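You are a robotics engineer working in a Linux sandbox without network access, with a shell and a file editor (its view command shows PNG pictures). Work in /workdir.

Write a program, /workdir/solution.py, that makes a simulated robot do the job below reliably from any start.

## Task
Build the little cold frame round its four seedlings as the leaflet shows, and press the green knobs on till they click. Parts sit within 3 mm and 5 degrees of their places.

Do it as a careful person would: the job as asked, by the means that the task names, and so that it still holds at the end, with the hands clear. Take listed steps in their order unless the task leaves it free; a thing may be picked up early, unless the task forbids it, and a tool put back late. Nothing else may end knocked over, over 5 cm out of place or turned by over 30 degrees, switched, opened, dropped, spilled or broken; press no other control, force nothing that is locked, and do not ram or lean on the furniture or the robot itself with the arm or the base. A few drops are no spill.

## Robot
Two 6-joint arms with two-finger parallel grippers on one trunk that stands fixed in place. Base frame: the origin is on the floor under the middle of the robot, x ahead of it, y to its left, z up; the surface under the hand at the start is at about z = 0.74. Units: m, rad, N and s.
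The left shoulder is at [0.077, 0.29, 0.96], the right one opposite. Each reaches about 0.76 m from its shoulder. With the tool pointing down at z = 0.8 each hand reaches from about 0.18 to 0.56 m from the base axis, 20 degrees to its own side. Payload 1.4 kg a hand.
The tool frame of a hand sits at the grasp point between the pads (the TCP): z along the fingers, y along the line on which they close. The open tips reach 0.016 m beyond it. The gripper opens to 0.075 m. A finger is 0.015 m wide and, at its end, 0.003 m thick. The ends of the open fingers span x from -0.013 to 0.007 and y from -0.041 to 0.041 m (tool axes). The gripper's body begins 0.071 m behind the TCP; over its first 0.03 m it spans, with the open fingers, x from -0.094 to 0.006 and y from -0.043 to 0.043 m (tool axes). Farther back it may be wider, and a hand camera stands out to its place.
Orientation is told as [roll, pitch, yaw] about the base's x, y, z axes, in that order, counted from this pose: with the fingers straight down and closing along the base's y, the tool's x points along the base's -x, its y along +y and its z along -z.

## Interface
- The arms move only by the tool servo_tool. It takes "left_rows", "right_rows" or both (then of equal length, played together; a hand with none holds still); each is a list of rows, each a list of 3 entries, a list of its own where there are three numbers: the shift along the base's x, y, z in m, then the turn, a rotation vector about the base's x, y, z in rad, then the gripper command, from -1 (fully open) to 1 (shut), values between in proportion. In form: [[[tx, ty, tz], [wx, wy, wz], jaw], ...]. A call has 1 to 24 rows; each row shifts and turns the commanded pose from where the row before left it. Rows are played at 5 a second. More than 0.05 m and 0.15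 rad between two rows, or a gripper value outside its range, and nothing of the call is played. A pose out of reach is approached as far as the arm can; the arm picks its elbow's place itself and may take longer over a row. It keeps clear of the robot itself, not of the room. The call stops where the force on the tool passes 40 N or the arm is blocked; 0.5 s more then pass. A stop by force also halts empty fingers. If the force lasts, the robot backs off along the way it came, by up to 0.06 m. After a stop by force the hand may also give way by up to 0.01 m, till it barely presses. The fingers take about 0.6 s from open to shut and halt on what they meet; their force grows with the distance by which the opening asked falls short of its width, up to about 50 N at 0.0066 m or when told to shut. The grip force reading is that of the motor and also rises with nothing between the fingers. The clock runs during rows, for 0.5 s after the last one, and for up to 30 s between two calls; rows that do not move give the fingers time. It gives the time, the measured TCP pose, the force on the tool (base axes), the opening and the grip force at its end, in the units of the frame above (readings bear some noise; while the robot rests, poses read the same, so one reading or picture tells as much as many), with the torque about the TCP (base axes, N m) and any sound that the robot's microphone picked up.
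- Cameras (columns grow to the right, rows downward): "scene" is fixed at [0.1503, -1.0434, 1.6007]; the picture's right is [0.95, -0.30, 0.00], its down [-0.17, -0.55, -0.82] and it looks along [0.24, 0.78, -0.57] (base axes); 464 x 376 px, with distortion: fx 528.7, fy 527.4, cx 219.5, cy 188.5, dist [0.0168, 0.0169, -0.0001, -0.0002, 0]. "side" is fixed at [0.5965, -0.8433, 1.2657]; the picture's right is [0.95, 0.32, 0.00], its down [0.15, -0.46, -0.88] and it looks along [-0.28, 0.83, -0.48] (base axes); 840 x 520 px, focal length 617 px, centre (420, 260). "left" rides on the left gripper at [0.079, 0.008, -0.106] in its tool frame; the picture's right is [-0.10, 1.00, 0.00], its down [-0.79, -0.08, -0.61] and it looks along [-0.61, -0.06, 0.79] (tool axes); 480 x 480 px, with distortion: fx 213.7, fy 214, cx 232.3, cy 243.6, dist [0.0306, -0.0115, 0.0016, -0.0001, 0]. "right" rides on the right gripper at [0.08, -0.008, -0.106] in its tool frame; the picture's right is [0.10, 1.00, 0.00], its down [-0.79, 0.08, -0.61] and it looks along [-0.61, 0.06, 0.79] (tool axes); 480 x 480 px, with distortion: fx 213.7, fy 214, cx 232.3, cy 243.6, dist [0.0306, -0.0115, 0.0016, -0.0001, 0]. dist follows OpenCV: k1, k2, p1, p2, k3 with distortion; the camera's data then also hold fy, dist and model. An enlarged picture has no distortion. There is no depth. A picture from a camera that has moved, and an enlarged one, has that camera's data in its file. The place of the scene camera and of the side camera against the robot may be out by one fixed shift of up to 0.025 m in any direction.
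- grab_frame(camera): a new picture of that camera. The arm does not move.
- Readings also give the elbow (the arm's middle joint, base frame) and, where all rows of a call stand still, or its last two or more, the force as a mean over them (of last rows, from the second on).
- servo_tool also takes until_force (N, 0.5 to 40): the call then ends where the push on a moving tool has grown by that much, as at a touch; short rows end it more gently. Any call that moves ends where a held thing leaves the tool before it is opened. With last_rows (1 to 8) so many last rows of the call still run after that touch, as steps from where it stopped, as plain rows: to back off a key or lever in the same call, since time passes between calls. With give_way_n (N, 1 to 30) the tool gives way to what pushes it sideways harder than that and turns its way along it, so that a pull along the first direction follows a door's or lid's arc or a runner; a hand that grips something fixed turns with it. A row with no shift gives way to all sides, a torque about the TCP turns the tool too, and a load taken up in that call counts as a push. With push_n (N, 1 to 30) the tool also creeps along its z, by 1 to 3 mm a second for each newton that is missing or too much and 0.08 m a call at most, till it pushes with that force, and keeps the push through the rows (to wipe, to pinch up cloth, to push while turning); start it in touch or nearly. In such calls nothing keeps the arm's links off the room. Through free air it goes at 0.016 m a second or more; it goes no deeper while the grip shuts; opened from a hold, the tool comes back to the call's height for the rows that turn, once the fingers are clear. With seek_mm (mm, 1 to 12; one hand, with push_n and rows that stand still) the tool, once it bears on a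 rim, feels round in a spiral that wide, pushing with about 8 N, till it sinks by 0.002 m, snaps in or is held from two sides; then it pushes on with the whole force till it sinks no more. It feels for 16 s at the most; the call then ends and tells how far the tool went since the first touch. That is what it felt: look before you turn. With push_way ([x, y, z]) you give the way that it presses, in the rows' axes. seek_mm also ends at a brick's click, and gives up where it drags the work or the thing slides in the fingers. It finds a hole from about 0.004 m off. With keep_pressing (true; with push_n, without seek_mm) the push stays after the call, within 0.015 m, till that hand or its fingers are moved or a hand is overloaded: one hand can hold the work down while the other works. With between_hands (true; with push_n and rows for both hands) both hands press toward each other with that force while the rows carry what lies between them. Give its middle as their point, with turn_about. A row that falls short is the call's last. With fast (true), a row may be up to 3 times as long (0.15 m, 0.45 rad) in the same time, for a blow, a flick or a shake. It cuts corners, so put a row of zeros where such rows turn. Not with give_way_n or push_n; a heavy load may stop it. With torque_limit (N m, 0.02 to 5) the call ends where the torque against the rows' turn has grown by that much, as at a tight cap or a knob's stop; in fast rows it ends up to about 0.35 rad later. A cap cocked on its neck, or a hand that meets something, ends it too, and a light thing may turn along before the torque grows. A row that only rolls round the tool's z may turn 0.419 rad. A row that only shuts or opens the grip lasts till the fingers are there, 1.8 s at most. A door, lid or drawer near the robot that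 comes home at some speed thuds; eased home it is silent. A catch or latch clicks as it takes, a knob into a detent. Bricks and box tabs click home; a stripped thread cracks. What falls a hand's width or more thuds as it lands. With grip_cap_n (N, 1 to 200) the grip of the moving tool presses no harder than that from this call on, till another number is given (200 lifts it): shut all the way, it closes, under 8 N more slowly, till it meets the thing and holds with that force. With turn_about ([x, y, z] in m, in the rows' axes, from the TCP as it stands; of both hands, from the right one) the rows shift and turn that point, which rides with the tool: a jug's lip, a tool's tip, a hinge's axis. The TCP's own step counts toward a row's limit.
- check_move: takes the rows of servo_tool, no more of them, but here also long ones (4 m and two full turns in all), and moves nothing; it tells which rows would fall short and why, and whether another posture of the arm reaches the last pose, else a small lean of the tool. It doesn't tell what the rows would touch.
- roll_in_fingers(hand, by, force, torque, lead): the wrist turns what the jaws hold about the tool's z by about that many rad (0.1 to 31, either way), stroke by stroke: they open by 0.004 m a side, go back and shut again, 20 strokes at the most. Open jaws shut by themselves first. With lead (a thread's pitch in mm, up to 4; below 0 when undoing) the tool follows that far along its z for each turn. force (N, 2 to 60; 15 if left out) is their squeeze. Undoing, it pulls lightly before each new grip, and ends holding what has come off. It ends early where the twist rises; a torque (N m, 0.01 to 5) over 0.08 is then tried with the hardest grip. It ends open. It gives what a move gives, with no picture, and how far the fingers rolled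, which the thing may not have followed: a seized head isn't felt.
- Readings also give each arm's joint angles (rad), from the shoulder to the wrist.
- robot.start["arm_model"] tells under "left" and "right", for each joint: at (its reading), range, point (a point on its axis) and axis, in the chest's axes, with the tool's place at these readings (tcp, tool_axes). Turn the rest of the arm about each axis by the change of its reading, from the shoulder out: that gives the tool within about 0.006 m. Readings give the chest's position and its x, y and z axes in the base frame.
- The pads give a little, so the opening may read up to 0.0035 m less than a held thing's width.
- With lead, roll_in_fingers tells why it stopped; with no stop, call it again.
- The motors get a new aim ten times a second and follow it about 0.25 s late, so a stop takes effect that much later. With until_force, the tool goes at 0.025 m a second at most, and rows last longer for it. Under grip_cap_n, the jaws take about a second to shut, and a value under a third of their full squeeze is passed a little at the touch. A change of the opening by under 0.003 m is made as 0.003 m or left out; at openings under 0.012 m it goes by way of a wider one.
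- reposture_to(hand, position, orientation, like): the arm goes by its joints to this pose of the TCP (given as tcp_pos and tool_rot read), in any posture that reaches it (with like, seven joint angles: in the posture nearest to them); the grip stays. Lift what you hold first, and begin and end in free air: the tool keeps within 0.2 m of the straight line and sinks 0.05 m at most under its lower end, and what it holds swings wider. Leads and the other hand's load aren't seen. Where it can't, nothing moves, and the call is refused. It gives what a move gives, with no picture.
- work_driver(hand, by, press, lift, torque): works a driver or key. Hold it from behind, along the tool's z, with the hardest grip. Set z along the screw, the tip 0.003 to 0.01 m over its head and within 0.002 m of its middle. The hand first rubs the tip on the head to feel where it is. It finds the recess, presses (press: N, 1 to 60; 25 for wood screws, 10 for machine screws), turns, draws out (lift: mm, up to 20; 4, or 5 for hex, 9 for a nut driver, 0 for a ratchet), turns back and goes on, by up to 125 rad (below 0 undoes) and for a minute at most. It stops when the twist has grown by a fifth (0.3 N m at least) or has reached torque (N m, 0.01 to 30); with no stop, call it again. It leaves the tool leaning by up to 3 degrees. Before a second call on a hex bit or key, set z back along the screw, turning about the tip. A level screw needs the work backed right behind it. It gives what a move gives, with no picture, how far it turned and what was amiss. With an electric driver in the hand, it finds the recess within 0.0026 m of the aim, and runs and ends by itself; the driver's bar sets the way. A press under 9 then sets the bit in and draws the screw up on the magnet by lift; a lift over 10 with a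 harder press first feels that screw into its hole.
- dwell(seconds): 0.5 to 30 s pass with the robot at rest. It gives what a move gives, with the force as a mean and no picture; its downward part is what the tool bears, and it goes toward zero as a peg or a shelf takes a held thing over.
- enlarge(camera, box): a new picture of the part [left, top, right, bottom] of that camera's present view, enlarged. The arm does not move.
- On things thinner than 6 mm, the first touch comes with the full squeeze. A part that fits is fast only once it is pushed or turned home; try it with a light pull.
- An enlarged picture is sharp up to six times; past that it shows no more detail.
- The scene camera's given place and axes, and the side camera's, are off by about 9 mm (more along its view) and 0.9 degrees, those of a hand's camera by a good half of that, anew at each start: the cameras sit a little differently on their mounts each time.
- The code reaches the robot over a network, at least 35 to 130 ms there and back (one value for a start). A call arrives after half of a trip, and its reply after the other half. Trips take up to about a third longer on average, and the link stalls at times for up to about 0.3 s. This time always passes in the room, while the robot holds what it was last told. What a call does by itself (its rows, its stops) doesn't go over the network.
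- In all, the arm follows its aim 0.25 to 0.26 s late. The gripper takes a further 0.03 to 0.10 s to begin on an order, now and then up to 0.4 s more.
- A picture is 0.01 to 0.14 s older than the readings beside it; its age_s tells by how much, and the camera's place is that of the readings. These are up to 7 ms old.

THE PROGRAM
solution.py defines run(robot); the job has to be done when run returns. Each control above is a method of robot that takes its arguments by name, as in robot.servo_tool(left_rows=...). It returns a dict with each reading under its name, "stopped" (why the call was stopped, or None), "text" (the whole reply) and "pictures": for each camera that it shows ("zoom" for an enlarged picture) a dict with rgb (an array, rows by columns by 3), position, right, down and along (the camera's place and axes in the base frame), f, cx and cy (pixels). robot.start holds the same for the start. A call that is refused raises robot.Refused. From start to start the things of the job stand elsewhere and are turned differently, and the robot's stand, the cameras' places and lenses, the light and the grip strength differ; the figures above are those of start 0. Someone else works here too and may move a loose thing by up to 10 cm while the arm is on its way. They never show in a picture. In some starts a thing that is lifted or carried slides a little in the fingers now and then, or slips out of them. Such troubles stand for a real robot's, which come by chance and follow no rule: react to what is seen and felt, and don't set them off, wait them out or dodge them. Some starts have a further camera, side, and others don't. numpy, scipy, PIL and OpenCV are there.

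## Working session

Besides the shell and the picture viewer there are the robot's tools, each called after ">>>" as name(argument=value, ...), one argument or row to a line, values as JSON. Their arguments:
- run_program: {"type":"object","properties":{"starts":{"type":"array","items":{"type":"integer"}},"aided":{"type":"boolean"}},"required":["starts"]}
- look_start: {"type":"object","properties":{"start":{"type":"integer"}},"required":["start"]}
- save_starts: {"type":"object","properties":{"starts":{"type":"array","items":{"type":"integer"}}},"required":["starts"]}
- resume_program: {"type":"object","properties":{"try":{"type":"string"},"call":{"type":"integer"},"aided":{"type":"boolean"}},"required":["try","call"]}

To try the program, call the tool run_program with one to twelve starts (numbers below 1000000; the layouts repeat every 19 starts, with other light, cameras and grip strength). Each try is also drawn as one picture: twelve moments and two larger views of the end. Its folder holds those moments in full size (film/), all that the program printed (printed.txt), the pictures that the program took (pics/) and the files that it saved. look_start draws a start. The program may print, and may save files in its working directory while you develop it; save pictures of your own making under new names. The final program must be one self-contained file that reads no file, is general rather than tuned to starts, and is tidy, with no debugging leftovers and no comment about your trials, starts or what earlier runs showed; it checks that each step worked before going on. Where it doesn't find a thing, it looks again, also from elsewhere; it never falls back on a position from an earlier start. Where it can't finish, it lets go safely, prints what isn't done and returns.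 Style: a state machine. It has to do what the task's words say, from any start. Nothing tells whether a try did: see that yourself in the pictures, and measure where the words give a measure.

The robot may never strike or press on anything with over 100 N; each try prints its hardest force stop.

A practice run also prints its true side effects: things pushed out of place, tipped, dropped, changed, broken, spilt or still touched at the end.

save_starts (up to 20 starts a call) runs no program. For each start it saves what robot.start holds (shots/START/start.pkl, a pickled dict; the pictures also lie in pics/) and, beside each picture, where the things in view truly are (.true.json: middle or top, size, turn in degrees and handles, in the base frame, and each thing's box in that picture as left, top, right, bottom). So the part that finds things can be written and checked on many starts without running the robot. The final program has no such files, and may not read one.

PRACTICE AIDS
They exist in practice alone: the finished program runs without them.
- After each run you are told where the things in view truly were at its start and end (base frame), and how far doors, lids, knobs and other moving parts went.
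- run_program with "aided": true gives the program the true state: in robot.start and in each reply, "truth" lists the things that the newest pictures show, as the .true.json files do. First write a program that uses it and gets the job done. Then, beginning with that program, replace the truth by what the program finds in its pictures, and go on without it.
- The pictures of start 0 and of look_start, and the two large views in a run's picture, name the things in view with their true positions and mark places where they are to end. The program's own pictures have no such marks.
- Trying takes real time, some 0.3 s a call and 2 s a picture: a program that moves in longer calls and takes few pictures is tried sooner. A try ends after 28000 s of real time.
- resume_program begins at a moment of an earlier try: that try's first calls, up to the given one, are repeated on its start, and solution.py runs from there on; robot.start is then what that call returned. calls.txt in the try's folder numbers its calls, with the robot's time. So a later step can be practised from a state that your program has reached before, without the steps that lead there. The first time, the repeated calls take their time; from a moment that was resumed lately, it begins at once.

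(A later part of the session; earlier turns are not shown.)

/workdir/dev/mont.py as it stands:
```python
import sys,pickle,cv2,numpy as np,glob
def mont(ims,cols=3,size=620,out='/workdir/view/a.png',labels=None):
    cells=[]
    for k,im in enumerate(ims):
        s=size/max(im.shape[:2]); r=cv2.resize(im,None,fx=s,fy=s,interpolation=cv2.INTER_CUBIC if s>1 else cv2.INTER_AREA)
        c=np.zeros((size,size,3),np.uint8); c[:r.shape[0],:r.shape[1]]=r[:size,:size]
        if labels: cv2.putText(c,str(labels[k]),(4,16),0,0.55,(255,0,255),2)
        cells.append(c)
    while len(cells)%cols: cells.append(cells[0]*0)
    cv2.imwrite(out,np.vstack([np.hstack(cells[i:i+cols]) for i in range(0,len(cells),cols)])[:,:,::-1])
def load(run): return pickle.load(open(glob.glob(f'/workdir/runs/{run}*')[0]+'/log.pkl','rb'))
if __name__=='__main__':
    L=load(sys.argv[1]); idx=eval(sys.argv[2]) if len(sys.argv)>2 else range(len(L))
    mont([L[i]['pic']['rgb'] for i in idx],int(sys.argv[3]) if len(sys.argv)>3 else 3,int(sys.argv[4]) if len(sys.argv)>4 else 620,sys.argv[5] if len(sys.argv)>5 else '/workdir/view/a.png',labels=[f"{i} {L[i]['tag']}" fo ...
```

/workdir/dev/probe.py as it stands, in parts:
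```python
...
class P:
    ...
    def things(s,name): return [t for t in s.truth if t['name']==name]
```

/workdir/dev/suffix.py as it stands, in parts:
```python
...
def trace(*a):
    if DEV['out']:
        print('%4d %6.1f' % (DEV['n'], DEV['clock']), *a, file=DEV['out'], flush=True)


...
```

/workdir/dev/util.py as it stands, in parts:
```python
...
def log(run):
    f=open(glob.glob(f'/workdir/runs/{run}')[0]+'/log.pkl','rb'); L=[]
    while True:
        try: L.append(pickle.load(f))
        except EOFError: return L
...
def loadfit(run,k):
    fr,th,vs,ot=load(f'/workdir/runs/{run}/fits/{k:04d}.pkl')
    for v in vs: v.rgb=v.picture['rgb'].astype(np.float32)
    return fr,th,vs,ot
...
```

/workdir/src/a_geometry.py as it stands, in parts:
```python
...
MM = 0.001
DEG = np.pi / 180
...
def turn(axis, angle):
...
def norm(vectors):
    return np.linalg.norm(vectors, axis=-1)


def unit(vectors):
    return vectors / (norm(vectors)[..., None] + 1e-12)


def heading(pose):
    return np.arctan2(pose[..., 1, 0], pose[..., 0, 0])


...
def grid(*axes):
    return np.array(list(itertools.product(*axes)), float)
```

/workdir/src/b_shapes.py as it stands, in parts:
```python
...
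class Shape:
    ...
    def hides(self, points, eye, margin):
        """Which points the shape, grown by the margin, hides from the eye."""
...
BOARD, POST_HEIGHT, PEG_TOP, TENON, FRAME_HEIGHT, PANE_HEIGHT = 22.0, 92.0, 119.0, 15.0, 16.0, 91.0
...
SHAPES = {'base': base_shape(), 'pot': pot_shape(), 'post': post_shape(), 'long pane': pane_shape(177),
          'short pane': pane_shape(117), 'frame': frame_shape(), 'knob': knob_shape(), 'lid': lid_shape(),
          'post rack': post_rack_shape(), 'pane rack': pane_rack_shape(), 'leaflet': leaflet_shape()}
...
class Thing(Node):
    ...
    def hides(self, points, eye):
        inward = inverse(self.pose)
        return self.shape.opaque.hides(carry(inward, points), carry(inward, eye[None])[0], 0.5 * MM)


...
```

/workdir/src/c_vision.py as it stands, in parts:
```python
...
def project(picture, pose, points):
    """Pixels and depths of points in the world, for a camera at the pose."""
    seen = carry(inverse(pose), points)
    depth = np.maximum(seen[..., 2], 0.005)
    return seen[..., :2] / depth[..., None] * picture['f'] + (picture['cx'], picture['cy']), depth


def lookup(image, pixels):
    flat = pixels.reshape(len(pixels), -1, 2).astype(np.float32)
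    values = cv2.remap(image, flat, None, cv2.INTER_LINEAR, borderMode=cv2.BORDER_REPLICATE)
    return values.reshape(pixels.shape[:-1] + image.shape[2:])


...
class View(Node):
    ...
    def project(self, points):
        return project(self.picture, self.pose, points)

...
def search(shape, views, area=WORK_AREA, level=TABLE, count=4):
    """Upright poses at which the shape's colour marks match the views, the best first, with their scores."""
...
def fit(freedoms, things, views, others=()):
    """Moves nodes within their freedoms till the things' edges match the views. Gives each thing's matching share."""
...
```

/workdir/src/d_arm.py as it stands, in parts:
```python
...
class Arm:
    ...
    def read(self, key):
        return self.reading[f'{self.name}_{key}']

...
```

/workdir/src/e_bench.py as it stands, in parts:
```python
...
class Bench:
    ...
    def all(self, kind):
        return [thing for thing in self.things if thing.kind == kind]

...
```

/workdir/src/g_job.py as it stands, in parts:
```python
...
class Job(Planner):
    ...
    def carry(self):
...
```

```bash
cd /workdir; cat src/b_shapes.py; cat dev/suffix.py dev/util.py dev/tr.sh
```

```text
from a_geometry import *

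# ----------------------------------------------------------------------------
# Shapes. They are written down in millimetres.
# ----------------------------------------------------------------------------

ANY, PINE, PALE, GREEN, BLACK = (0, 0, 0), (1, 1, 0), (0, 0, 1), (-1, 0, 0), (-1, -1, -1)


def block(x, y, z):
    """Corners of a box; each argument is a half size or a range."""
    return grid(*[(-a, a) if np.isscalar(a) else a for a in (x, y, z)])


def ring(radius, z, x=0.0, y=0.0, count=12):
    angle = np.arange(count) * 2 * np.pi / count
    return np.stack([x + radius * np.cos(angle), y + radius * np.sin(angle), z + 0 * angle], 1)


def drum(*profile, x=0.0, count=12):
    return np.vstack([ring(radius, z, x, count=count) for z, radius in profile])


def oblong(half_x, half_y, z, x=0.0, y=0.0):
    return np.array([(x + a * half_x, y + b * half_y, z) for a, b in ((-1, -1), (1, -1), (1, 1), (-1, 1))])


def line(start, end, tint=ANY, spacing=4.0):
    """Edge samples: place, direction, and the colour that grows toward the left of the edge."""
    start, end = np.array(start, float), np.array(end, float)
    length = norm(end - start)
    count = max(1, round(length / spacing))
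    along = 0.5 + ((np.arange(count) + 0.5) / count - 0.5) * max(0.0, 1 - 1 / length)
    places = (start + along[:, None] * (end - start)) * MM
    return np.hstack([places, np.tile(np.r_[unit(end - start), tint], (count, 1))])


def outline(corners, tint=ANY, spacing=4.0):
    return np.vstack([line(a, b, tint, spacing) for a, b in zip(corners, np.roll(corners, -1, 0))])


def circle(radius, z, x=0.0, y=0.0, tint=ANY, count=24):
    along = np.cross((0, 0, 1), ring(1, 0, count=count))
    return np.hstack([ring(radius, z, x, y, count) * MM, along, np.tile(tint, (count, 1))])


def uprights(corners, height, spacing=4.0):
    return np.vstack([line(corner, corner + np.array([0, 0, height]), ANY, spacing) for corner in corners])


def skin(corners, spacing):
    """Points spread over the surface of a convex solid."""
    points = []
    for triangle in corners[ConvexHull(corners).simplices]:
        count = int(norm(triangle - np.roll(triangle, 1, 0)).max() / spacing * 1.5) + 1
        shares = grid(range(count + 1), range(count + 1))
        shares = shares[shares.sum(1) <= count] / count
        points.append(triangle[0] + shares @ (triangle[1:] - triangle[0]))
    points = np.vstack([corners] + points)
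    kept = np.unique(np.round(points / spacing), axis=0, return_index=True)[1]
    return points[np.union1d(kept, np.arange(len(corners)))]


class Shape:
    """Convex solids for collisions and shadows, edges for fitting, colour marks for searching.

    cones: (z0, r0, z1, r1) and heads: (profile, tint), both round the z axis, give edges that depend on the eye.
    marks: (colour map, weight, points); symmetry: the turn that leaves the look unchanged, 0 for any.
    """

    def __init__(self, solids, edges=(), cones=(), heads=(), marks=(), symmetry=np.pi, spacing=10.0):
        self.solids = [np.array(corners, float) * MM for corners in solids]
        faces = [np.unique(ConvexHull(corners).equations.round(6), axis=0) for corners in self.solids]
        self.planes = np.stack([np.resize(f, (max(map(len, faces)), 4)) for f in faces])
        self.skin = np.vstack([skin(corners, spacing * MM) for corners in self.solids])
        self.centre = (self.skin.min(0) + self.skin.max(0)) / 2
        self.radius = norm(self.skin - self.centre).max()
        self.edges = np.vstack([np.zeros((0, 9)), *edges])
        self.cones = np.array(cones) * MM
        self.heads = [(drum(*profile, count=36), tint) for profile, tint in heads]
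        self.marks = [(name, weight, np.array(points, float) * MM) for name, weight, points in marks]
        self.symmetry, self.opaque = symmetry, self

    def edges_from(self, eye):
        edges = [self.edges]
        for z0, r0, z1, r1 in self.cones:
            share, side = grid(np.linspace(0.1, 0.9, max(3, int((z1 - z0) / 0.0025))), (-1, 1)).T
            z, radius, slope = z0 + share * (z1 - z0), r0 + share * (r1 - r0), (r0 - r1) / (z1 - z0)
            cosine = (radius + slope * (z - eye[2])) / (norm(eye[:2]) + 1e-6)
            angle = np.arctan2(eye[1], eye[0]) + side * np.arccos(cosine.clip(-1, 1))
            places = np.stack([radius * np.cos(angle), radius * np.sin(angle), z], 1)
            along = unit(np.cross(np.stack([np.cos(angle), np.sin(angle), slope + 0 * z], 1), places - eye))
            edges.append(np.hstack([places, along, 0 * along])[abs(cosine) < 0.95])
        for points, tint in self.heads:
            rays = points * MM - eye
            forward = unit(rays.mean(0))
            across = unit(np.cross(forward, (0.01, 0.02, 1)))
            rim = points[ConvexHull(rays @ np.c_[np.cross(forward, across), across] / (rays @ forward)[:, None]).vertices]
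            edges.append(outline(rim, tint, 1.8))
        return np.vstack(edges)

    def distance(self, points):
        """Distance of points in the shape's frame from it; too small off the corners, below 0 inside."""
        heights = points @ self.planes[..., :3].reshape(-1, 3).T + self.planes[..., 3].ravel()
        return heights.reshape(points.shape[:-1] + self.planes.shape[:2]).max(-1).min(-1)

    def hides(self, points, eye, margin):
        """Which points the shape, grown by the margin, hides from the eye."""
        normals, offsets = self.planes[..., :3], self.planes[..., 3] - margin
        height = np.einsum('nk,spk->nsp', points, normals) + offsets
        rate = normals @ eye + offsets - height
        crossing = -height / np.where(rate == 0, 1e-12, rate)
        enter = np.where(rate < 0, crossing, 0).max(-1).clip(0, None)
        leave = np.where(rate >= 0, crossing, 1).min(-1).clip(None, 1)
        return (enter < leave).any(-1)


CORNERS = [(95, 65), (-95, 65), (-95, -65), (95, -65)]
WELLS = [(42, 30), (-42, 30), (-42, -30), (42, -30)]
POST_HOLES = [-84, -28, 28, 84]
PANE_SLOTS = [-60, -20, 20, 60]
BOARD, POST_HEIGHT, PEG_TOP, TENON, FRAME_HEIGHT, PANE_HEIGHT = 22.0, 92.0, 119.0, 15.0, 16.0, 91.0
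WELL_DEPTH, SLOT_FLOOR, SLOT_TOP, LEDGE = 10.0, 6.0, 24.0, 10.3


def border(half_x, half_y, z):
    return outline(oblong(half_x, half_y, z), spacing=25)[:, :3] / MM


def base_shape():
    """The origin is in the middle of the top face."""
    edges = [outline(oblong(115, 85, 0), PINE)]
    edges += [outline(oblong(7.3, 7.3, 0, x, y)[::-1], PINE, 2.5) for x, y in CORNERS]
    edges += [circle(19.4, 0, x, y) for x, y in WELLS]
    marks = [('pine', 1, border(105, 75, 0)), ('pine', -1, border(130, 100, 0))]
    return Shape([block(115, 85, (-BOARD, 0))], edges, marks=marks, spacing=15)


def pot_shape():
    edges = [circle(23, 46, count=36), circle(20.9, 46, count=36), circle(17, 0, count=36)]
    marks = [('leaf', 1, ring(4, 62, count=4)), ('dark', 0.5, ring(12, 41, count=6)), ('dark', 0.3, ring(8, 14, count=4))]
    solids = [drum((0, 17), (46, 23)), drum((52, 3), (62, 17), (72, 10))]
    return Shape(solids, edges, cones=[(0, 17, 46, 23)], marks=marks, symmetry=0, spacing=8)


def post_shape():
    """The origin is at the shoulder; the grooves face +x and +y."""
    section = np.array([(-11, -11), (11, -11), (11, -2.65), (6, -2.65), (6, 2.65), (11, 2.65), (11, 11),
                        (2.65, 11), (2.65, 6), (-2.65, 6), (-2.65, 11), (-11, 11)])
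    foot = np.c_[section, np.zeros(12)]
    edges = [outline(foot + (0, 0, POST_HEIGHT), ANY, 2), uprights(foot[[0, 1, 2, 5, 6, 7, 10, 11]], POST_HEIGHT, 6)]
    edges += [line(foot[k], foot[(k + 1) % 12], ANY, 2) for k in (0, 1, 5, 6, 10, 11)]
    edges += [outline(oblong(7, 7, 2 - TENON), ANY, 2), uprights(oblong(7, 7, 2 - TENON), TENON - 2, 2)]
    solids = [block(11, 11, (0, POST_HEIGHT)), block(7, 7, (2 - TENON, 0)),
              drum((POST_HEIGHT, 4), (PEG_TOP - 2, 4), (PEG_TOP, 2))]
    return Shape(solids, edges, cones=[(POST_HEIGHT, 4, PEG_TOP - 2, 4)], symmetry=2 * np.pi, spacing=7)


def pane_shape(length):
    """The origin is in the middle of the lower edge, which runs along x. Only the two strips and the ribs are opaque."""
    strips, ribs = [(3, 9), (83, 89)], np.linspace(-1, 1, round(length / 10)) * (length / 2 - 3)
    edges = [uprights(oblong(0.35, 1.7, 10, x), 72, 18) for x in ribs]
    for low, high in strips:
        for z in (low, high):
            corners = oblong(length / 2, 2.1, z)
            edges += [line(corners[k], corners[(k + 1) % 4], ANY, 1.2 if k % 2 else 6) for k in range(4)]
        edges.append(uprights(oblong(length / 2, 2.1, low), high - low, 2))
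    shape = Shape([block(length / 2, 2.1, (0, PANE_HEIGHT))], edges, spacing=8)
    shape.opaque = Shape([block(length / 2, 2.1, strip) for strip in strips]
                         + [block((x - 0.35, x + 0.35), 1.7, (9, 83)) for x in ribs])
    return shape


def frame_shape():
    edges = [outline(oblong(110, 80, FRAME_HEIGHT), PALE), outline(oblong(110, 80, 0), ANY, 6), uprights(oblong(110, 80, 0), FRAME_HEIGHT, 2)]
    edges += [circle(4.6, FRAME_HEIGHT, x, y, BLACK, 12) for x, y in CORNERS]
    edges += [outline(oblong(36.5, 52, FRAME_HEIGHT, x)) for x in (-44.5, 44.5)]
    rails = [(110, (-80, -52)), (110, (52, 80)), ((-110, -81), 52), ((81, 110), 52), (8, 52)]
    solids = [block(x, y, (0, FRAME_HEIGHT)) for x, y in rails]
    solids += [block(x, y, (0, 10.3)) for x, y in [(81, (-52, -47)), (81, (47, 52)), ((-81, -76), 47), ((76, 81), 47), (13, 47)]]
    marks = [('pale', 1, np.vstack([border(100, 70, 16), grid([0], (-30, 0, 30), [16])])),
             ('pale', -0.5, border(126, 96, 8)), ('pale', -0.5, grid((-45, 45), (-20, 0, 20), [5]))]
    return Shape(solids, edges, marks=marks, spacing=12)


def knob_shape():
    head = [(9, 9), (12, 10.4), (16, 11), (20.3, 10), (24, 6.4), (25, 0.5)]
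    marks = [('knob', 1, np.vstack([ring(4, 16, count=4), [(0, 0, 8)]])), ('knob', -1, ring(24, 14, count=8))]
    return Shape([drum((0, 9), (9, 9)), drum(*head)], [circle(9, 0, count=36)], [(0, 9, 9, 9)], [(head, GREEN)], marks, symmetry=0, spacing=6)


def lid_shape():
    edges = [outline(oblong(35.5, 51, 4), PALE, 3), outline(oblong(29.2, 44.7, 4)[::-1], PALE, 3)]
    marks = [('pale', 1, border(31, 46.5, 4)), ('pale', -0.7, border(44, 60, 2)), ('pale', -0.3, [(0, 0, 26)])]
    solids = [block(35.5, 51, (0, 4)), drum((4, 5), (20, 5)), drum((20, 8), (25, 10), (31, 6))]
    return Shape(solids, edges, marks=marks)


def post_rack_shape():
    """The posts stand in a row along y."""
    edges = [outline(oblong(28, 110, BOARD)), outline(oblong(28, 110, 0), BLACK)]
    marks = [('pale', 1, grid([0], POST_HOLES, (45, 75, 105))), ('dark', 0.7, border(21, 103, BOARD)),
             ('pale', -0.3, grid([0], (-120, -56, 0, 56, 120), [105]))]
    return Shape([block(28, 110, (0, BOARD))], edges, marks=marks, spacing=15)


def pane_rack_shape():
    """The slots run along x; the long panes stand toward +y."""
    edges = [outline(oblong(55, 75, SLOT_TOP)), outline(oblong(55, 75, 0), BLACK), uprights(oblong(55, 75, 0), SLOT_TOP)]
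    edges += [line((-55, y + side, SLOT_TOP), (55, y + side, SLOT_TOP), ANY, 8) for y in PANE_SLOTS for side in (-2.65, 2.65)]
    panes = np.vstack([grid(np.linspace(-1, 1, 4) * (80 if y > 0 else 50), [y], (30, 90)) for y in PANE_SLOTS])
    marks = [('pale', 1, panes), ('pale', -0.7, np.vstack([border(105, 85, 90), grid((-80, 80), [-55], (30, 90))])),
             ('dark', 0.3, border(50, 70, 12))]
    return Shape([block(55, 75, (0, SLOT_TOP))], edges, marks=marks, symmetry=2 * np.pi, spacing=15)


def leaflet_shape():
    """The origin is in the middle of the lower edge; the sheet leans back toward +x."""
    def on_sheet(points):
        return carry(turn('y', -60 * DEG), np.array(points, float))

    sheet = on_sheet(oblong(148, 208, 0, x=148))
    marks = [('pale', 1, on_sheet(grid((20, 60, 130), (-195, -100, 0, 100, 195), [0]))),
             ('pale', -0.5, grid((-25, -10), (-180, -90, 0, 90, 180), [0])),
             ('pale', -0.3, on_sheet(grid((10, 30), (-235, 235), [0])))]
    return Shape([np.vstack([sheet, oblong(90, 208, 0, x=90)])], [outline(sheet, ANY, 10)], marks=marks,
                 symmetry=2 * np.pi, spacing=60)


SHAPES = {'base': base_shape(), 'pot': pot_shape(), 'post': post_shape(), 'long pane': pane_shape(177),
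          'short pane': pane_shape(117), 'frame': frame_shape(), 'knob': knob_shape(), 'lid': lid_shape(),
          'post rack': post_rack_shape(), 'pane rack': pane_rack_shape(), 'leaflet': leaflet_shape()}


class Node:
    """Has a pose, and may ride on a parent node at an offset."""

    def __init__(self, offset, parent=None):
        self.offset, self.parent = offset, parent

    @property
    def pose(self):
        return self.offset if self.parent is None else self.parent.pose @ self.offset

    def ride(self, parent):
        self.offset, self.parent = self.pose if parent is None else inverse(parent.pose) @ self.pose, parent

    def rides_on(self, node):
        return self is node or (self.parent is not None and self.parent.rides_on(node))


class Thing(Node):
    def __init__(self, kind, offset, parent=None, shape=None):
        super().__init__(offset, parent)
        self.kind, self.shape = kind, shape or SHAPES[kind]

    def middle(self):
        return carry(self.pose, self.shape.centre[None])[0]

    def corners(self):
        return carry(self.pose, np.vstack(self.shape.solids))

    def hides(self, points, eye):
        inward = inverse(self.pose)
        return self.shape.opaque.hides(carry(inward, points), carry(inward, eye[None])[0], 0.5 * MM)


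def clearance(movers, things, table=True, enough=0.04):
    """For each of the movers' stacked poses the least distance from the table and the things, exact up to enough."""
    points = np.concatenate([carry(mover.pose, mover.shape.skin) for mover in movers], -2)
    least = np.minimum(points[..., 2].min(-1) - TABLE * table, enough)
    for thing in things:
        corners = thing.corners()
        rows, columns = np.nonzero(points[..., 2] < corners[:, 2].max() + enough)
        low = points[rows, columns]
        near = ((low > corners.min(0) - enough) & (low < corners.max(0) + enough)).all(1)
        if near.any():
            np.minimum.at(least, rows[near], thing.shape.distance(carry(inverse(thing.pose), low[near])))
    return least


# ---- development harness ----
import os, pickle, time, sys, builtins, traceback, json
np.set_printoptions(precision=2, suppress=True, linewidth=190)
DEV = dict(n=0, k=0, clock=0.0, out=None, fits=[], job=None)


def trace(*a):
    if DEV['out']:
        print('%4d %6.1f' % (DEV['n'], DEV['clock']), *a, file=DEV['out'], flush=True)


class Recorder:
    def __init__(self, robot):
        self.r, self.start, self.Refused = robot, robot.start, robot.Refused

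    def __getattr__(self, name):
        def call(**kw):
            reply = getattr(self.r, name)(**kw)
            DEV['n'] += 1
            DEV['clock'] = reply.get('clock', DEV['clock'])
            if name != 'enlarge':
                h = 'left' if 'left_rows' in kw else 'right'
                odd = [l for l in reply['text'].split('\n') if not l.startswith(('left', 'right', 'chest', 'clock', 'truth', 'stopped', 'heard'))] + [(k, reply[k]) for k in reply if not k.startswith(('left', 'right', 'chest', 'clock', 'truth', 'stopped', 'text', 'pictures'))]
                opts = {k: v for k, v in kw.items() if not k.endswith('rows')}
                if opts or reply['stopped'] or odd or DEV.get('all') or sys._getframe(3).f_code.co_name == 'rest':
                    trace('   ', h[0], len(kw.get(h + '_rows', [])), 'rows', opts, 'z %.1f' % (reply[h + '_tcp_pos'][2] * 1000), 'F', reply[h + '_wrist_force'],
                          'w %.1f' % (reply[h + '_width'] * 1000), 'g', reply[h + '_grasp_force'], (reply['stopped'] or '')[:75], odd or '')
            return reply
        return call


def overlay(view, things, others=(), scale=1):
    im = cv2.resize((view.rgb * (0.7 + 0.3 * view.clear[..., None])).astype(np.uint8), None, fx=scale, fy=scale, interpolation=cv2.INTER_CUBIC)
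    for k, t in enumerate(things):
        e = visible_edges(t, view, [o for o in others if o.kind != t.kind or norm(o.pose[:3, 3] - t.pose[:3, 3]) > .012])
        if len(e):
            for p in view.project(carry(t.pose, e[:, :3]))[0]:
                cv2.circle(im, tuple(np.clip((p + .5) * scale * 8 - 4, -1e5, 1e5).astype(int)), 5, (255, 0, 255) if k == 0 else (0, 90, 255), -1, cv2.LINE_AA, 3)
    return im


class Saver(pickle.Pickler):
    def persistent_id(self, o):
        if isinstance(o, Recorder): return ('robot',)
        if isinstance(o, Shape):
            for k, s in [*SHAPES.items(), ('finger', FINGER), ('palm', PALM), ('unseen', UNSEEN.shape), ('stand', STAND.shape)]:
                if s is o: return ('shape', k)
        if isinstance(o, type) and o.__name__ in globals() and globals()[o.__name__] is o: return ('class', o.__name__)
        if isinstance(o, np.ndarray) and o.ndim == 2 and o.shape[1] == 6 and len(o) > 3000: return ('none',)
        if isinstance(o, np.ndarray) and o.ndim >= 2 and o.shape[:2] == (480, 480) and o.dtype == np.float32 and o.ndim == 3: return ('none',)


class Loader(pickle.Unpickler):
    robot = None
    def persistent_load(self, p):
        if p[0] == 'robot': return self.robot
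        if p[0] == 'shape': return {**SHAPES, 'finger': FINGER, 'palm': PALM, 'unseen': UNSEEN.shape, 'stand': STAND.shape}[p[1]]
        if p[0] == 'class': return globals()[p[1]]


def load(path, robot=None):
    l = Loader(open(path, 'rb')); l.robot = robot
    return l.load()


def instrument():
    global fit
    plain = fit
    def logged(freedoms, things, views, others=(), **kw):
        who = sys._getframe(1).f_code.co_name
        if who == 'observe': who = sys._getframe(2).f_code.co_name
        quiet = who in ('sight_base', 'spot', 'sight_fingers')
        before = [n.offset for n in freedoms]
        if not quiet:
            DEV['k'] += 1
            with open('fits/%04d.pkl' % DEV['k'], 'wb') as f: Saver(f).dump((freedoms, things, views, list(others)))
        shares = plain(freedoms, things, views, others, **kw)
        if not quiet:
            moved = ['%s %.1f/%.1f' % (getattr(n, 'kind', 'hand')[:5], norm(untwist(inverse(b) @ n.offset)[:3]) * 1000, norm(untwist(inverse(b) @ n.offset)[3:]) / DEG) for n, b in zip(freedoms, before)]
            trace('  fit', DEV['k'], who, things[0].kind, shares, *moved)
            cv2.imwrite('fits/%04d.jpg' % DEV['k'], np.hstack([overlay(v, things, others) for v in views[:3]])[..., ::-1])
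        return shares
    fit = logged
    def wrap(name):
        method = getattr(Job, name)
        def state(self):
            m = self.move
            trace('STATE', name, *([m.arm.name, m.thing.kind, m.thing.pose[:3, 3] * 1000, 'tilt %.0f' % (180 - lean(m.grasp) / DEG)] if name == 'grasp' else []))
            with open('snaps/%d.pkl' % DEV['n'], 'wb') as f: Saver(f).dump((name, DEV['n'], self))
            if name == 'choose' and self.seats and any(k in STOP_AFTER and not self.free_seats(k) for k in self.seats): return None
            try: return method(self)
            except Trouble as t:
                trace('TROUBLE', t); print(DEV['n'], name, 'trouble:', t); raise
        state.__name__ = name
        setattr(Job, name, state)
    for name in STATES:
        if hasattr(Job, name): wrap(name)
    def after(name, note):
        method = getattr(Job, name)
        def noted(self, *a, **k):
            r = method(self, *a, **k); note(self, r, *a); return r
        setattr(Job, name, noted)
    def note_measure(self, r, *a):
        t = self.move.thing; e = step_between(self.goal.pose, t.pose)
        trace('      off', e[:3] * 1000, e[3:] / DEG, 'miss %.1f' % (level_miss(t, self.goal.pose) * 1000))
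    after('measure', note_measure)
    glide = Arm.glide
    def noted_glide(self, steps, **k):
        a = self.frames(self.joints)[3]; r = glide(self, steps, **k)
        with open('glides.txt', 'a') as f: print(DEV['n'], self.side, int(bool(r)), *np.round(np.array(steps)[-1] * 1000, 2), *np.round(step_between(a, self.frames(self.joints)[3]) * 1000, 2), file=f)
        return r
    Arm.glide = noted_glide
    spot = Job.spot
    def noted_spot(self, kind, views, *a, **k):
        if kind == 'leaflet' and not os.path.exists('survey.pkl'):
            with open('survey.pkl', 'wb') as f: Saver(f).dump((self.base, views))
        return spot(self, kind, views, *a, **k)
    Job.spot = noted_spot
    after('calibrate', lambda self, r, *a: trace('  calibrate', r.round(1)))
    after('spot', lambda self, r, kind, *a: trace('  spot', kind, [(t.pose[:2, 3] * 1000).round().tolist() for t in self.all(kind)]))


STATES = 'wake survey choose grasp slide carry insert press release verify recover relocate inspect give_up finish'.split()
STOP_AFTER, RESUME = [], None


def run(robot):
    os.makedirs('fits', exist_ok=True); os.makedirs('snaps', exist_ok=True)
    DEV['out'] = open('trace.txt', 'w'); t0 = time.time()
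    instrument()
    robot = Recorder(robot)
    if RESUME:
        name, DEV['n'], job = load(RESUME, robot)
        for arm in job.arms:
            errors, arm.errors = arm.errors, 0 * arm.errors
            arm.postures = arm.sample_postures(); arm.errors = errors
        job.wake = getattr(job, name)
    else:
        job = Job(robot)
    DEV['job'] = job
    try:
        job.run()
    except Exception:
        traceback.print_exc(file=sys.stdout, limit=-4)
    print('done', {k: sum(s.part is not None for s in v) for k, v in job.seats.items()}, 'real %.0f cpu %.0f' % (time.time() - t0, time.process_time()))
import sys,time,glob,pickle; sys.path.insert(0,'/workdir/src')
import importlib,os
_last=sorted(glob.glob('/workdir/src/[a-z]_*.py'))[-1]
globals().update({k:v for k,v in vars(importlib.import_module(os.path.basename(_last)[:-3])).items() if not k.startswith('__')})
from mont import mont
import truth
exec(open('/workdir/dev/suffix.py').read())
def log(run):
    f=open(glob.glob(f'/workdir/runs/{run}')[0]+'/log.pkl','rb'); L=[]
    while True:
        try: L.append(pickle.load(f))
        except EOFError: return L
def data(run): return pickle.load(open(glob.glob(f'/workdir/runs/{run}')[0]+'/data.pkl','rb'))
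def loadfit(run,k):
    fr,th,vs,ot=load(f'/workdir/runs/{run}/fits/{k:04d}.pkl')
    for v in vs: v.rgb=v.picture['rgb'].astype(np.float32)
    return fr,th,vs,ot
def crop(view,points,size=620,things=(),others=(),pad=8):
    p=view.project(np.array(points))[0]; c=(p.min(0)+p.max(0))/2; h=np.ptp(p,axis=0).max()/2+pad; s=size/(2*h)
    M=np.array([[s,0,(h-c[0])*s],[0,s,(h-c[1])*s]]); im=cv2.warpAffine(view.picture['rgb'],M,(size,size),flags=cv2.INTER_CUBIC)
    for k,t in enumerate(things):
        e=visible_edges(t,view,others)
        for q in view.project(carry(t.pose,e[:,:3]))[0]:
            cv2.circle(im,tuple(np.clip((M@np.r_[q,1])*8,-1e5,1e5).astype(int)),8,(255,0,255) if k==0 else (0,90,255),-1,cv2.LINE_AA,3)
    return im
def rectify(view,pose,xr,zr,y=0,res=8):
    X,Z=np.meshgrid(np.arange(xr[0],xr[1],1/res),np.arange(zr[1],zr[0],-1/res))
    p=view.project(carry(pose,np.stack([X,0*X+y,Z],-1).reshape(-1,3)*MM))[0].reshape(X.shape+(2,)).astype(np.float32)
    im=cv2.remap(view.picture['rgb'],p,None,cv2.INTER_CUBIC)
    for x in range(int(xr[0])//10*10,int(xr[1]),10): cv2.line(im,(int((x-xr[0])*res),0),(int((x-xr[0])*res),14),(255,0,0)); cv2.putText(im,str(x),(int((x-xr[0])*res),26),0,.4,(255,0,0))
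    for z in range(int(zr[0])//10*10,int(zr[1]),10): cv2.line(im,(0,int((zr[1]-z)*res)),(14,int((zr[1]-z)*res)),(255,0,0)); cv2.putText(im,str(z),(14,int((zr[1]-z)*res)),0,.4,(255,0,0))
    return im
#!/bin/bash
# tr.sh run from to : compact trace
awk -v a=${2:-0} -v b=${3:-99999} '$1>=a && $1<=b' /workdir/runs/$1/trace.txt | sed -E "s/stopped in row [0-9]+ \((left|right) hand\): the force on the tool changed.*/STOP/; s/\{'until_force': ([0-9.]+)\}/u\1/; s/ +/ /g; s/^ //; s/^([0-9]+) [0-9.]+ /\1 /" | cut -c1-${W:-150}
```

```bash
cd /workdir; ls runs | tail -30; grep -n "face_post\|fit_rack" runs/017_start8/trace.txt | head -30; cat dev/truth.py | head -40; cat dev/fv.py dev/ed.py
```

```text
009_start15
009_start4
009_start9
010_start0
010_start2
011_start2
011_start7
012_start2
013_start2
014_start0
014_start2
014_start4
014_start7
015_start0
015_start2
015_start4
015_start7
016_start0
017_start1
017_start10
017_start11
017_start12
017_start13
017_start14
017_start15
017_start3
017_start5
017_start6
017_start8
017_start9
17:  60   99.0   fit 1 fit_rack post rack [0.65] post  1.1/0.5
18:  60   99.0   fit 2 fit_rack post rack [0.65] post  0.0/0.0
19:  60   99.0   fit 3 face_post post [0.79] post 2.1/0.2
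20:  60   99.0   fit 4 face_post post [0.73] post 2.1/0.3
21:  60   99.0   fit 5 face_post post [0.71] post 1.7/0.6
22:  60   99.0   fit 6 face_post post [0.79] post 1.7/0.4
23:  60   99.0   fit 7 face_post post [0.69] post 1.6/0.5
24:  60   99.0   fit 8 face_post post [0.62] post 1.5/0.7
25:  60   99.0   fit 9 face_post post [0.84] post 1.6/0.6
26:  60   99.0   fit 10 face_post post [0.88] post 1.7/0.5
27:  60   99.0   fit 11 face_post post [0.86] post 1.6/0.4
28:  60   99.0   fit 12 face_post post [0.85] post 1.6/0.2
29:  60   99.0   fit 13 face_post post [0.83] post 1.5/0.2
30:  60   99.0   fit 14 face_post post [0.86] post 1.4/0.4
31:  60   99.0   fit 15 face_post post [0.82] post 1.7/0.2
32:  60   99.0   fit 16 face_post post [0.79] post 1.7/0.2
33:  60   99.0   fit 17 face_post post [0.79] post 1.7/0.2
34:  60   99.0   fit 18 face_post post [0.82] post 1.7/0.2
35:  62  101.2   fit 19 fit_rack pane rack [0.65] pane  7.1/1.4
36:  62  101.2   fit 20 fit_rack pane rack [0.65] pane  0.2/0.0
import json,glob,pickle,numpy as np
def things(i):
    th={}
    for f in sorted(glob.glob(f'/workdir/shots/{i}/pics/*.true.json')):
        for t in json.load(open(f))['things']:
            th[(t['name'],tuple(t['centre']))]=t
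    out={}
    for k,t in th.items(): out.setdefault(k[0],[]).append(t)
    return out
def start(i): return pickle.load(open(f'/workdir/shots/{i}/start.pkl','rb'))
import sys,cv2,numpy as np
ims=[cv2.imread('/workdir/runs/%s/fits/%04d.jpg'%(sys.argv[1],int(k))) for k in sys.argv[2:]]
cells=[im[:,i:i+480] for im in ims for i in range(0,im.shape[1],480)]
cols=4 if len(cells)>4 else 2
while len(cells)%cols: cells.append(cells[0]*0)
out=np.vstack([np.hstack(cells[i:i+cols]) for i in range(0,len(cells),cols)])
if cols==2: out=cv2.resize(out,None,fx=1.6,fy=1.6,interpolation=cv2.INTER_CUBIC)
cv2.imwrite('/workdir/view/a.png',out)
def sub(p,a,b):
    p='/workdir/src/'+[f for f in __import__('os').listdir('/workdir/src') if f.startswith(p+'_')][0] if len(p)==1 else p
    s=open(p).read(); assert a in s,(p,a); open(p,'w').write(s.replace(a,b))
def cut(p,a,b,new):
    p='/workdir/src/'+[f for f in __import__('os').listdir('/workdir/src') if f.startswith(p+'_')][0] if len(p)==1 else p
    s=open(p).read(); i=s.index(a); j=s.index(b,i+1) if b else len(s); open(p,'w').write(s[:i]+new+s[j:])
```

```bash
cd /workdir/dev; cat > p1.py <<'E'
from util import *
import re
ims=[]
for s in (8,9,14,1):
    run=f'017_start{s}'
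    L=open(f'/workdir/runs/{run}/trace.txt').read().split('\n')
    ks=[int(re.search(r'fit (\d+)',l).group(1)) for l in L if 'face_post' in l]
    picks=[int(re.search(r'fit (\d+)',l).group(1)) for l in L if ' sight post' in l]
    for k in (ks[0],picks[0],picks[1]):
        fr,th,vs,ot=loadfit(run,k)
        ims.append(vs[0].picture['rgb'])
out=np.vstack([np.hstack(ims[i:i+3]) for i in range(0,12,3)])
cv2.imwrite('/workdir/view/a.png',out[...,::-1])
print(truth.things(8).keys()); print(truth.things(8)['post'] if 'post' in truth.things(8) else '')
E
python p1.py
```

```text
dict_keys(['frame base', 'potted seedling', 'corner post', 'short pane', 'long pane', 'top frame', 'frame lid'])
```

View /workdir/view/a.png

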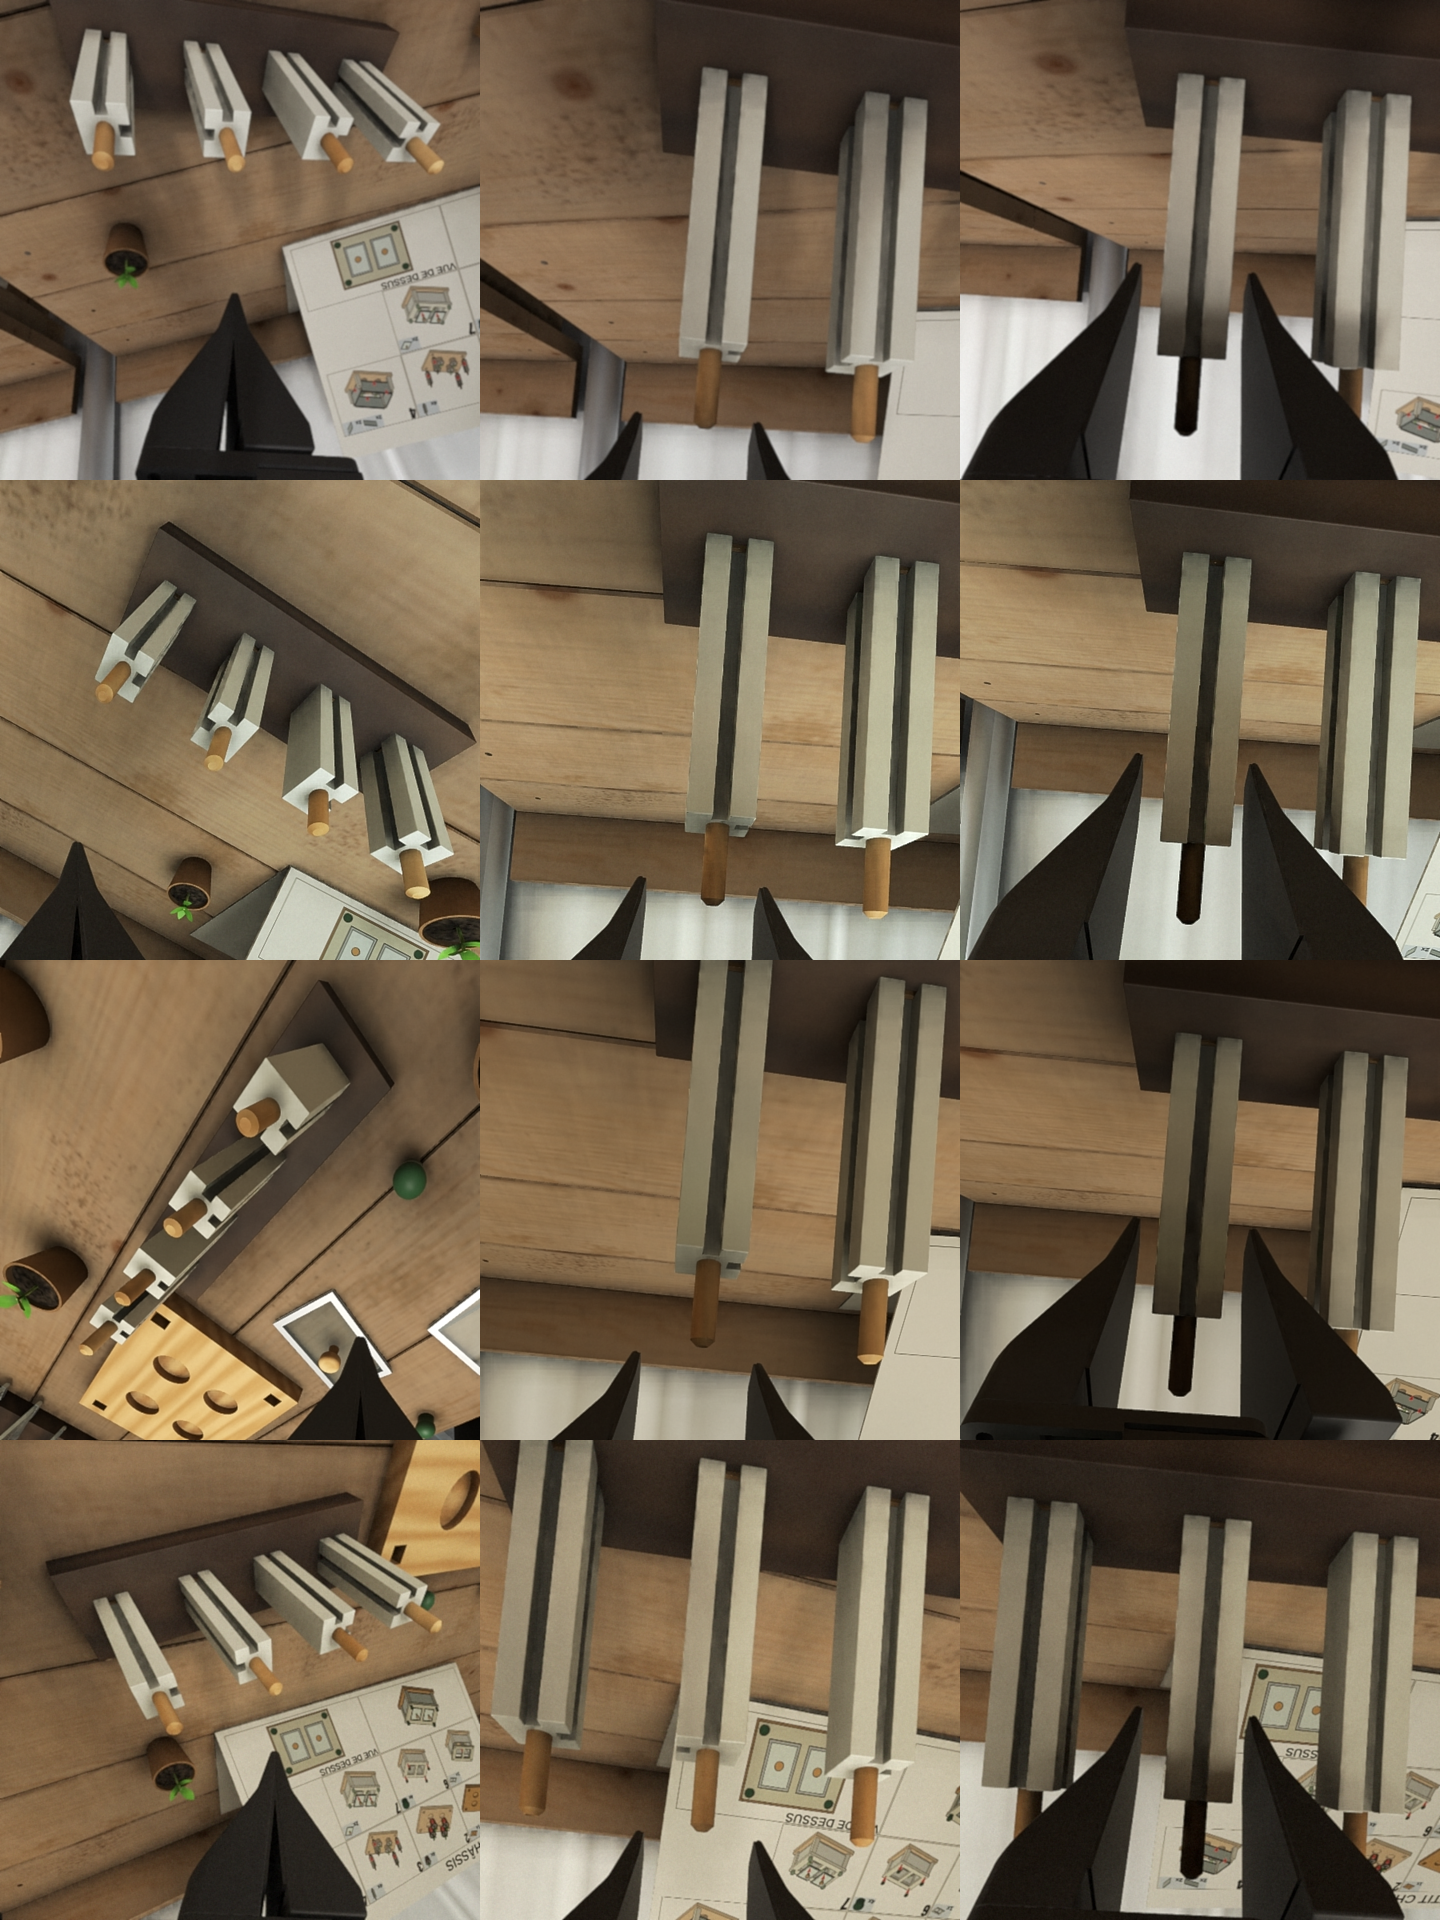

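```bash
cd /workdir/dev; cat > p2.py <<'E'
from util import *
import re
def groove_signs(post, view, others):
    """For each side of the post: up to 1 where the view shows a dark groove, down to -1 where it shows none."""
    signs, eye = np.zeros((4,2)), view.pose[:3, 3]
    for k in range(4):
        pose = post.pose @ turn('z', k * 90 * DEG)
        for m,(spots, axis) in enumerate(((grid([11], [0], range(15, 90, 10)), 0), (grid((8, 9, 10), [0], [POST_HEIGHT]), 2))):
            points = carry(pose, (spots + grid([0], (0, -7, 7), [0])[:, None]) * MM).reshape(-1, 3)
            rays = unit(eye - points)
            pixels = view.project(points)[0]
            shown = (rays @ pose[:3, axis] > 0.3) & (lookup(view.clear, pixels) > 0.5)
            for other in others:
                shown &= ~other.hides(points + 0.003 * rays, eye)
            middle, *flanks = np.log(lookup(view.rgb, pixels).sum(1) + 10).reshape(3, -1)
            shown=shown.reshape(3,-1).all(0)
            d=(np.min(flanks, 0) - middle)
            signs[k,m]=np.median(d[shown]) if shown.sum()>=2 else np.nan
    return signs
import sys
for run in sorted(glob.glob('/workdir/runs/01[57]_start*')):
    run=os.path.basename(run); s=int(run.split('start')[1])
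    L=open(f'/workdir/runs/{run}/trace.txt').read().split('\n')
    ks=[int(re.search(r'fit (\d+)',l).group(1)) for l in L if 'face_post' in l]
    T=truth.things(s)['corner post']
    for k in ks[::4]:
        fr,th,vs,ot=loadfit(run,k)
        post=th[0]; post.shape=SHAPES['post']
        t=min(T,key=lambda t:norm(np.array(t['centre'][:2])-post.pose[:2,3]))
        fit(fr,th,vs,ot)
        yaw=[v for kk,v in t.items() if 'turn' in kk or 'yaw' in kk][0]
        yaw=yaw[-1] if isinstance(yaw,list) else yaw
        kk=round((yaw-heading(post.pose)/DEG)/90)%4
        sg=np.roll(groove_signs(post,vs[0],ot+[post]),-kk,0)
        print(run[4:],k,'side',sg[:,0],'top',sg[:,1])
E
python p2.py
```

```text
start0 3 side [ nan 1.07  nan  nan] top [1.36 0.69  nan  nan]
start0 7 side [0.97  nan  nan  nan] top [ 1.16  0.83   nan -0.03]
start0 11 side [ nan 1.19  nan  nan] top [  nan  1.14 -0.     nan]
start0 15 side [1.07 0.71  nan  nan] top [1.34 1.29  nan  nan]
start2 3 side [1.06 1.21  nan  nan] top [1.07 0.89  nan  nan]
start2 7 side [0.85  nan  nan  nan] top [0.91 0.66  nan 0.02]
start2 11 side [nan 0.7 nan nan] top [ 0.96  0.81 -0.01   nan]
start2 15 side [0.98  nan  nan  nan] top [0.55 0.93  nan  nan]
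start4 3 side [ nan 1.08  nan  nan] top [ 0.98  1.04 -0.14   nan]
start4 7 side [1.27  nan  nan  nan] top [ 1.21  0.91   nan -0.03]
start4 11 side [ nan 1.19  nan  nan] top [  nan  1.06 -0.02   nan]
start4 15 side [1.36 0.93  nan  nan] top [1.46 1.07  nan  nan]
start7 3 side [1.17  nan  nan  nan] top [1.23 1.07  nan  nan]
start7 7 side [ nan 1.02  nan  nan] top [ 1.16  1.22 -0.02   nan]
start7 11 side [1.03  nan  nan  nan] top [ 1.26  0.75   nan -0.  ]
start7 15 side [0.84 1.1   nan  nan] top [1.32 1.49  nan  nan]
start1 3 side [nan 0.8 nan nan] top [ 0.87  0.73 -0.11   nan]
start1 7 side [1.12  nan  nan  nan] top [0.71 0.8   nan  nan]
start1 11 side [  nan  1.33 -0.02   nan] top [  nan  1.25 -0.02   nan]
start1 15 side [1.29 0.79  nan  nan] top [1.31 1.15  nan  nan]
start10 3 side [nan nan nan nan] top [ nan 1.39  nan  nan]
start10 7 side [ nan 0.63  nan  nan] top [ 1.48  1.4  -0.01   nan]
start10 11 side [nan nan -0. nan] top [ nan 1.62 0.02 0.06]
start10 15 side [nan nan nan nan] top [1.63 1.57 0.11  nan]
start11 3 side [0.96 1.08  nan  nan] top [1.27 1.22  nan  nan]
start11 7 side [0.99  nan  nan  nan] top [1.23  nan  nan 0.  ]
start11 11 side [ nan 1.01  nan  nan] top [ 1.    0.97 -0.04   nan]
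start11 15 side [1.07  nan  nan  nan] top [1.1  1.01  nan  nan]
start12 3 side [ nan 0.96  nan  nan] top [ 1.16  1.09 -0.1    nan]
start12 7 side [1.06  nan  nan  nan] top [ 1.06  0.86   nan -0.02]
start12 11 side [ nan 1.21  nan  nan] top [ nan 1.26 0.01  nan]
start12 15 side [1.33 0.82  nan  nan] top [1.62 1.28  nan  nan]
start13 3 side [ nan 0.63  nan  nan] top [ 0.84  0.55 -0.02   nan]
start13 7 side [0.97  nan  nan  nan] top [ 1.05  1.08   nan -0.01]
start13 11 side [ nan 0.66  nan  nan] top [ 0.56  0.52 -0.02   nan]
start13 15 side [1.05 0.81  nan  nan] top [0.51 0.7   nan  nan]
start14 3 side [nan nan nan nan] top [  nan  1.5   0.06 -0.04]
start14 7 side [nan  1. nan nan] top [ 1.59  1.76 -0.     nan]
start14 11 side [nan nan -0. nan] top [ nan 1.63 0.03 0.09]
start14 15 side [nan nan nan nan] top [1.66 1.66 0.05  nan]
start15 3 side [1.19  nan  nan  nan] top [1.   1.13  nan  nan]
start15 7 side [ nan 0.92  nan  nan] top [ 1.    1.   -0.13   nan]
start15 11 side [0.94  nan  nan  nan] top [ 1.1   0.64   nan -0.07]
start15 15 side [0.87 0.91  nan  nan] top [1.11 1.24  nan  nan]
start5 3 side [1.06 1.39  nan  nan] top [1.48 1.37  nan 0.28]
start5 7 side [ 1.28   nan   nan -0.01] top [ 1.26   nan   nan -0.  ]
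start5 11 side [ nan 1.03  nan  nan] top [1.25 1.14  nan  nan]
start5 15 side [0.68  nan  nan  nan] top [ 0.7   0.97   nan -0.01]
start6 3 side [0.78 1.18  nan  nan] top [1.33 1.36  nan  nan]
start6 7 side [1.04  nan  nan  nan] top [1.19 0.66  nan 0.02]
start6 11 side [ nan 1.17  nan  nan] top [ 0.91  1.26 -0.13   nan]
start6 15 side [1.14 0.7   nan  nan] top [1.53 1.24  nan  nan]
start8 3 side [ nan 0.84  nan  nan] top [ 1.11  1.13 -0.05   nan]
start8 7 side [ nan  nan 0.03  nan] top [ nan 1.15 0.    nan]
start8 11 side [0.83  nan  nan  nan] top [0.67 1.    nan  nan]
start8 15 side [ nan 1.08  nan  nan] top [ 1.32  0.94 -0.11   nan]
start9 3 side [ nan 0.87  nan  nan] top [1.59 1.45  nan  nan]
start9 7 side [ nan 1.27 0.01  nan] top [  nan  1.58 -0.05   nan]
start9 11 side [1.05  nan  nan  nan] top [ 1.13  1.07   nan -0.02]
start9 15 side [ nan 1.02  nan  nan] top [ 1.04  1.02 -0.17   nan]
```

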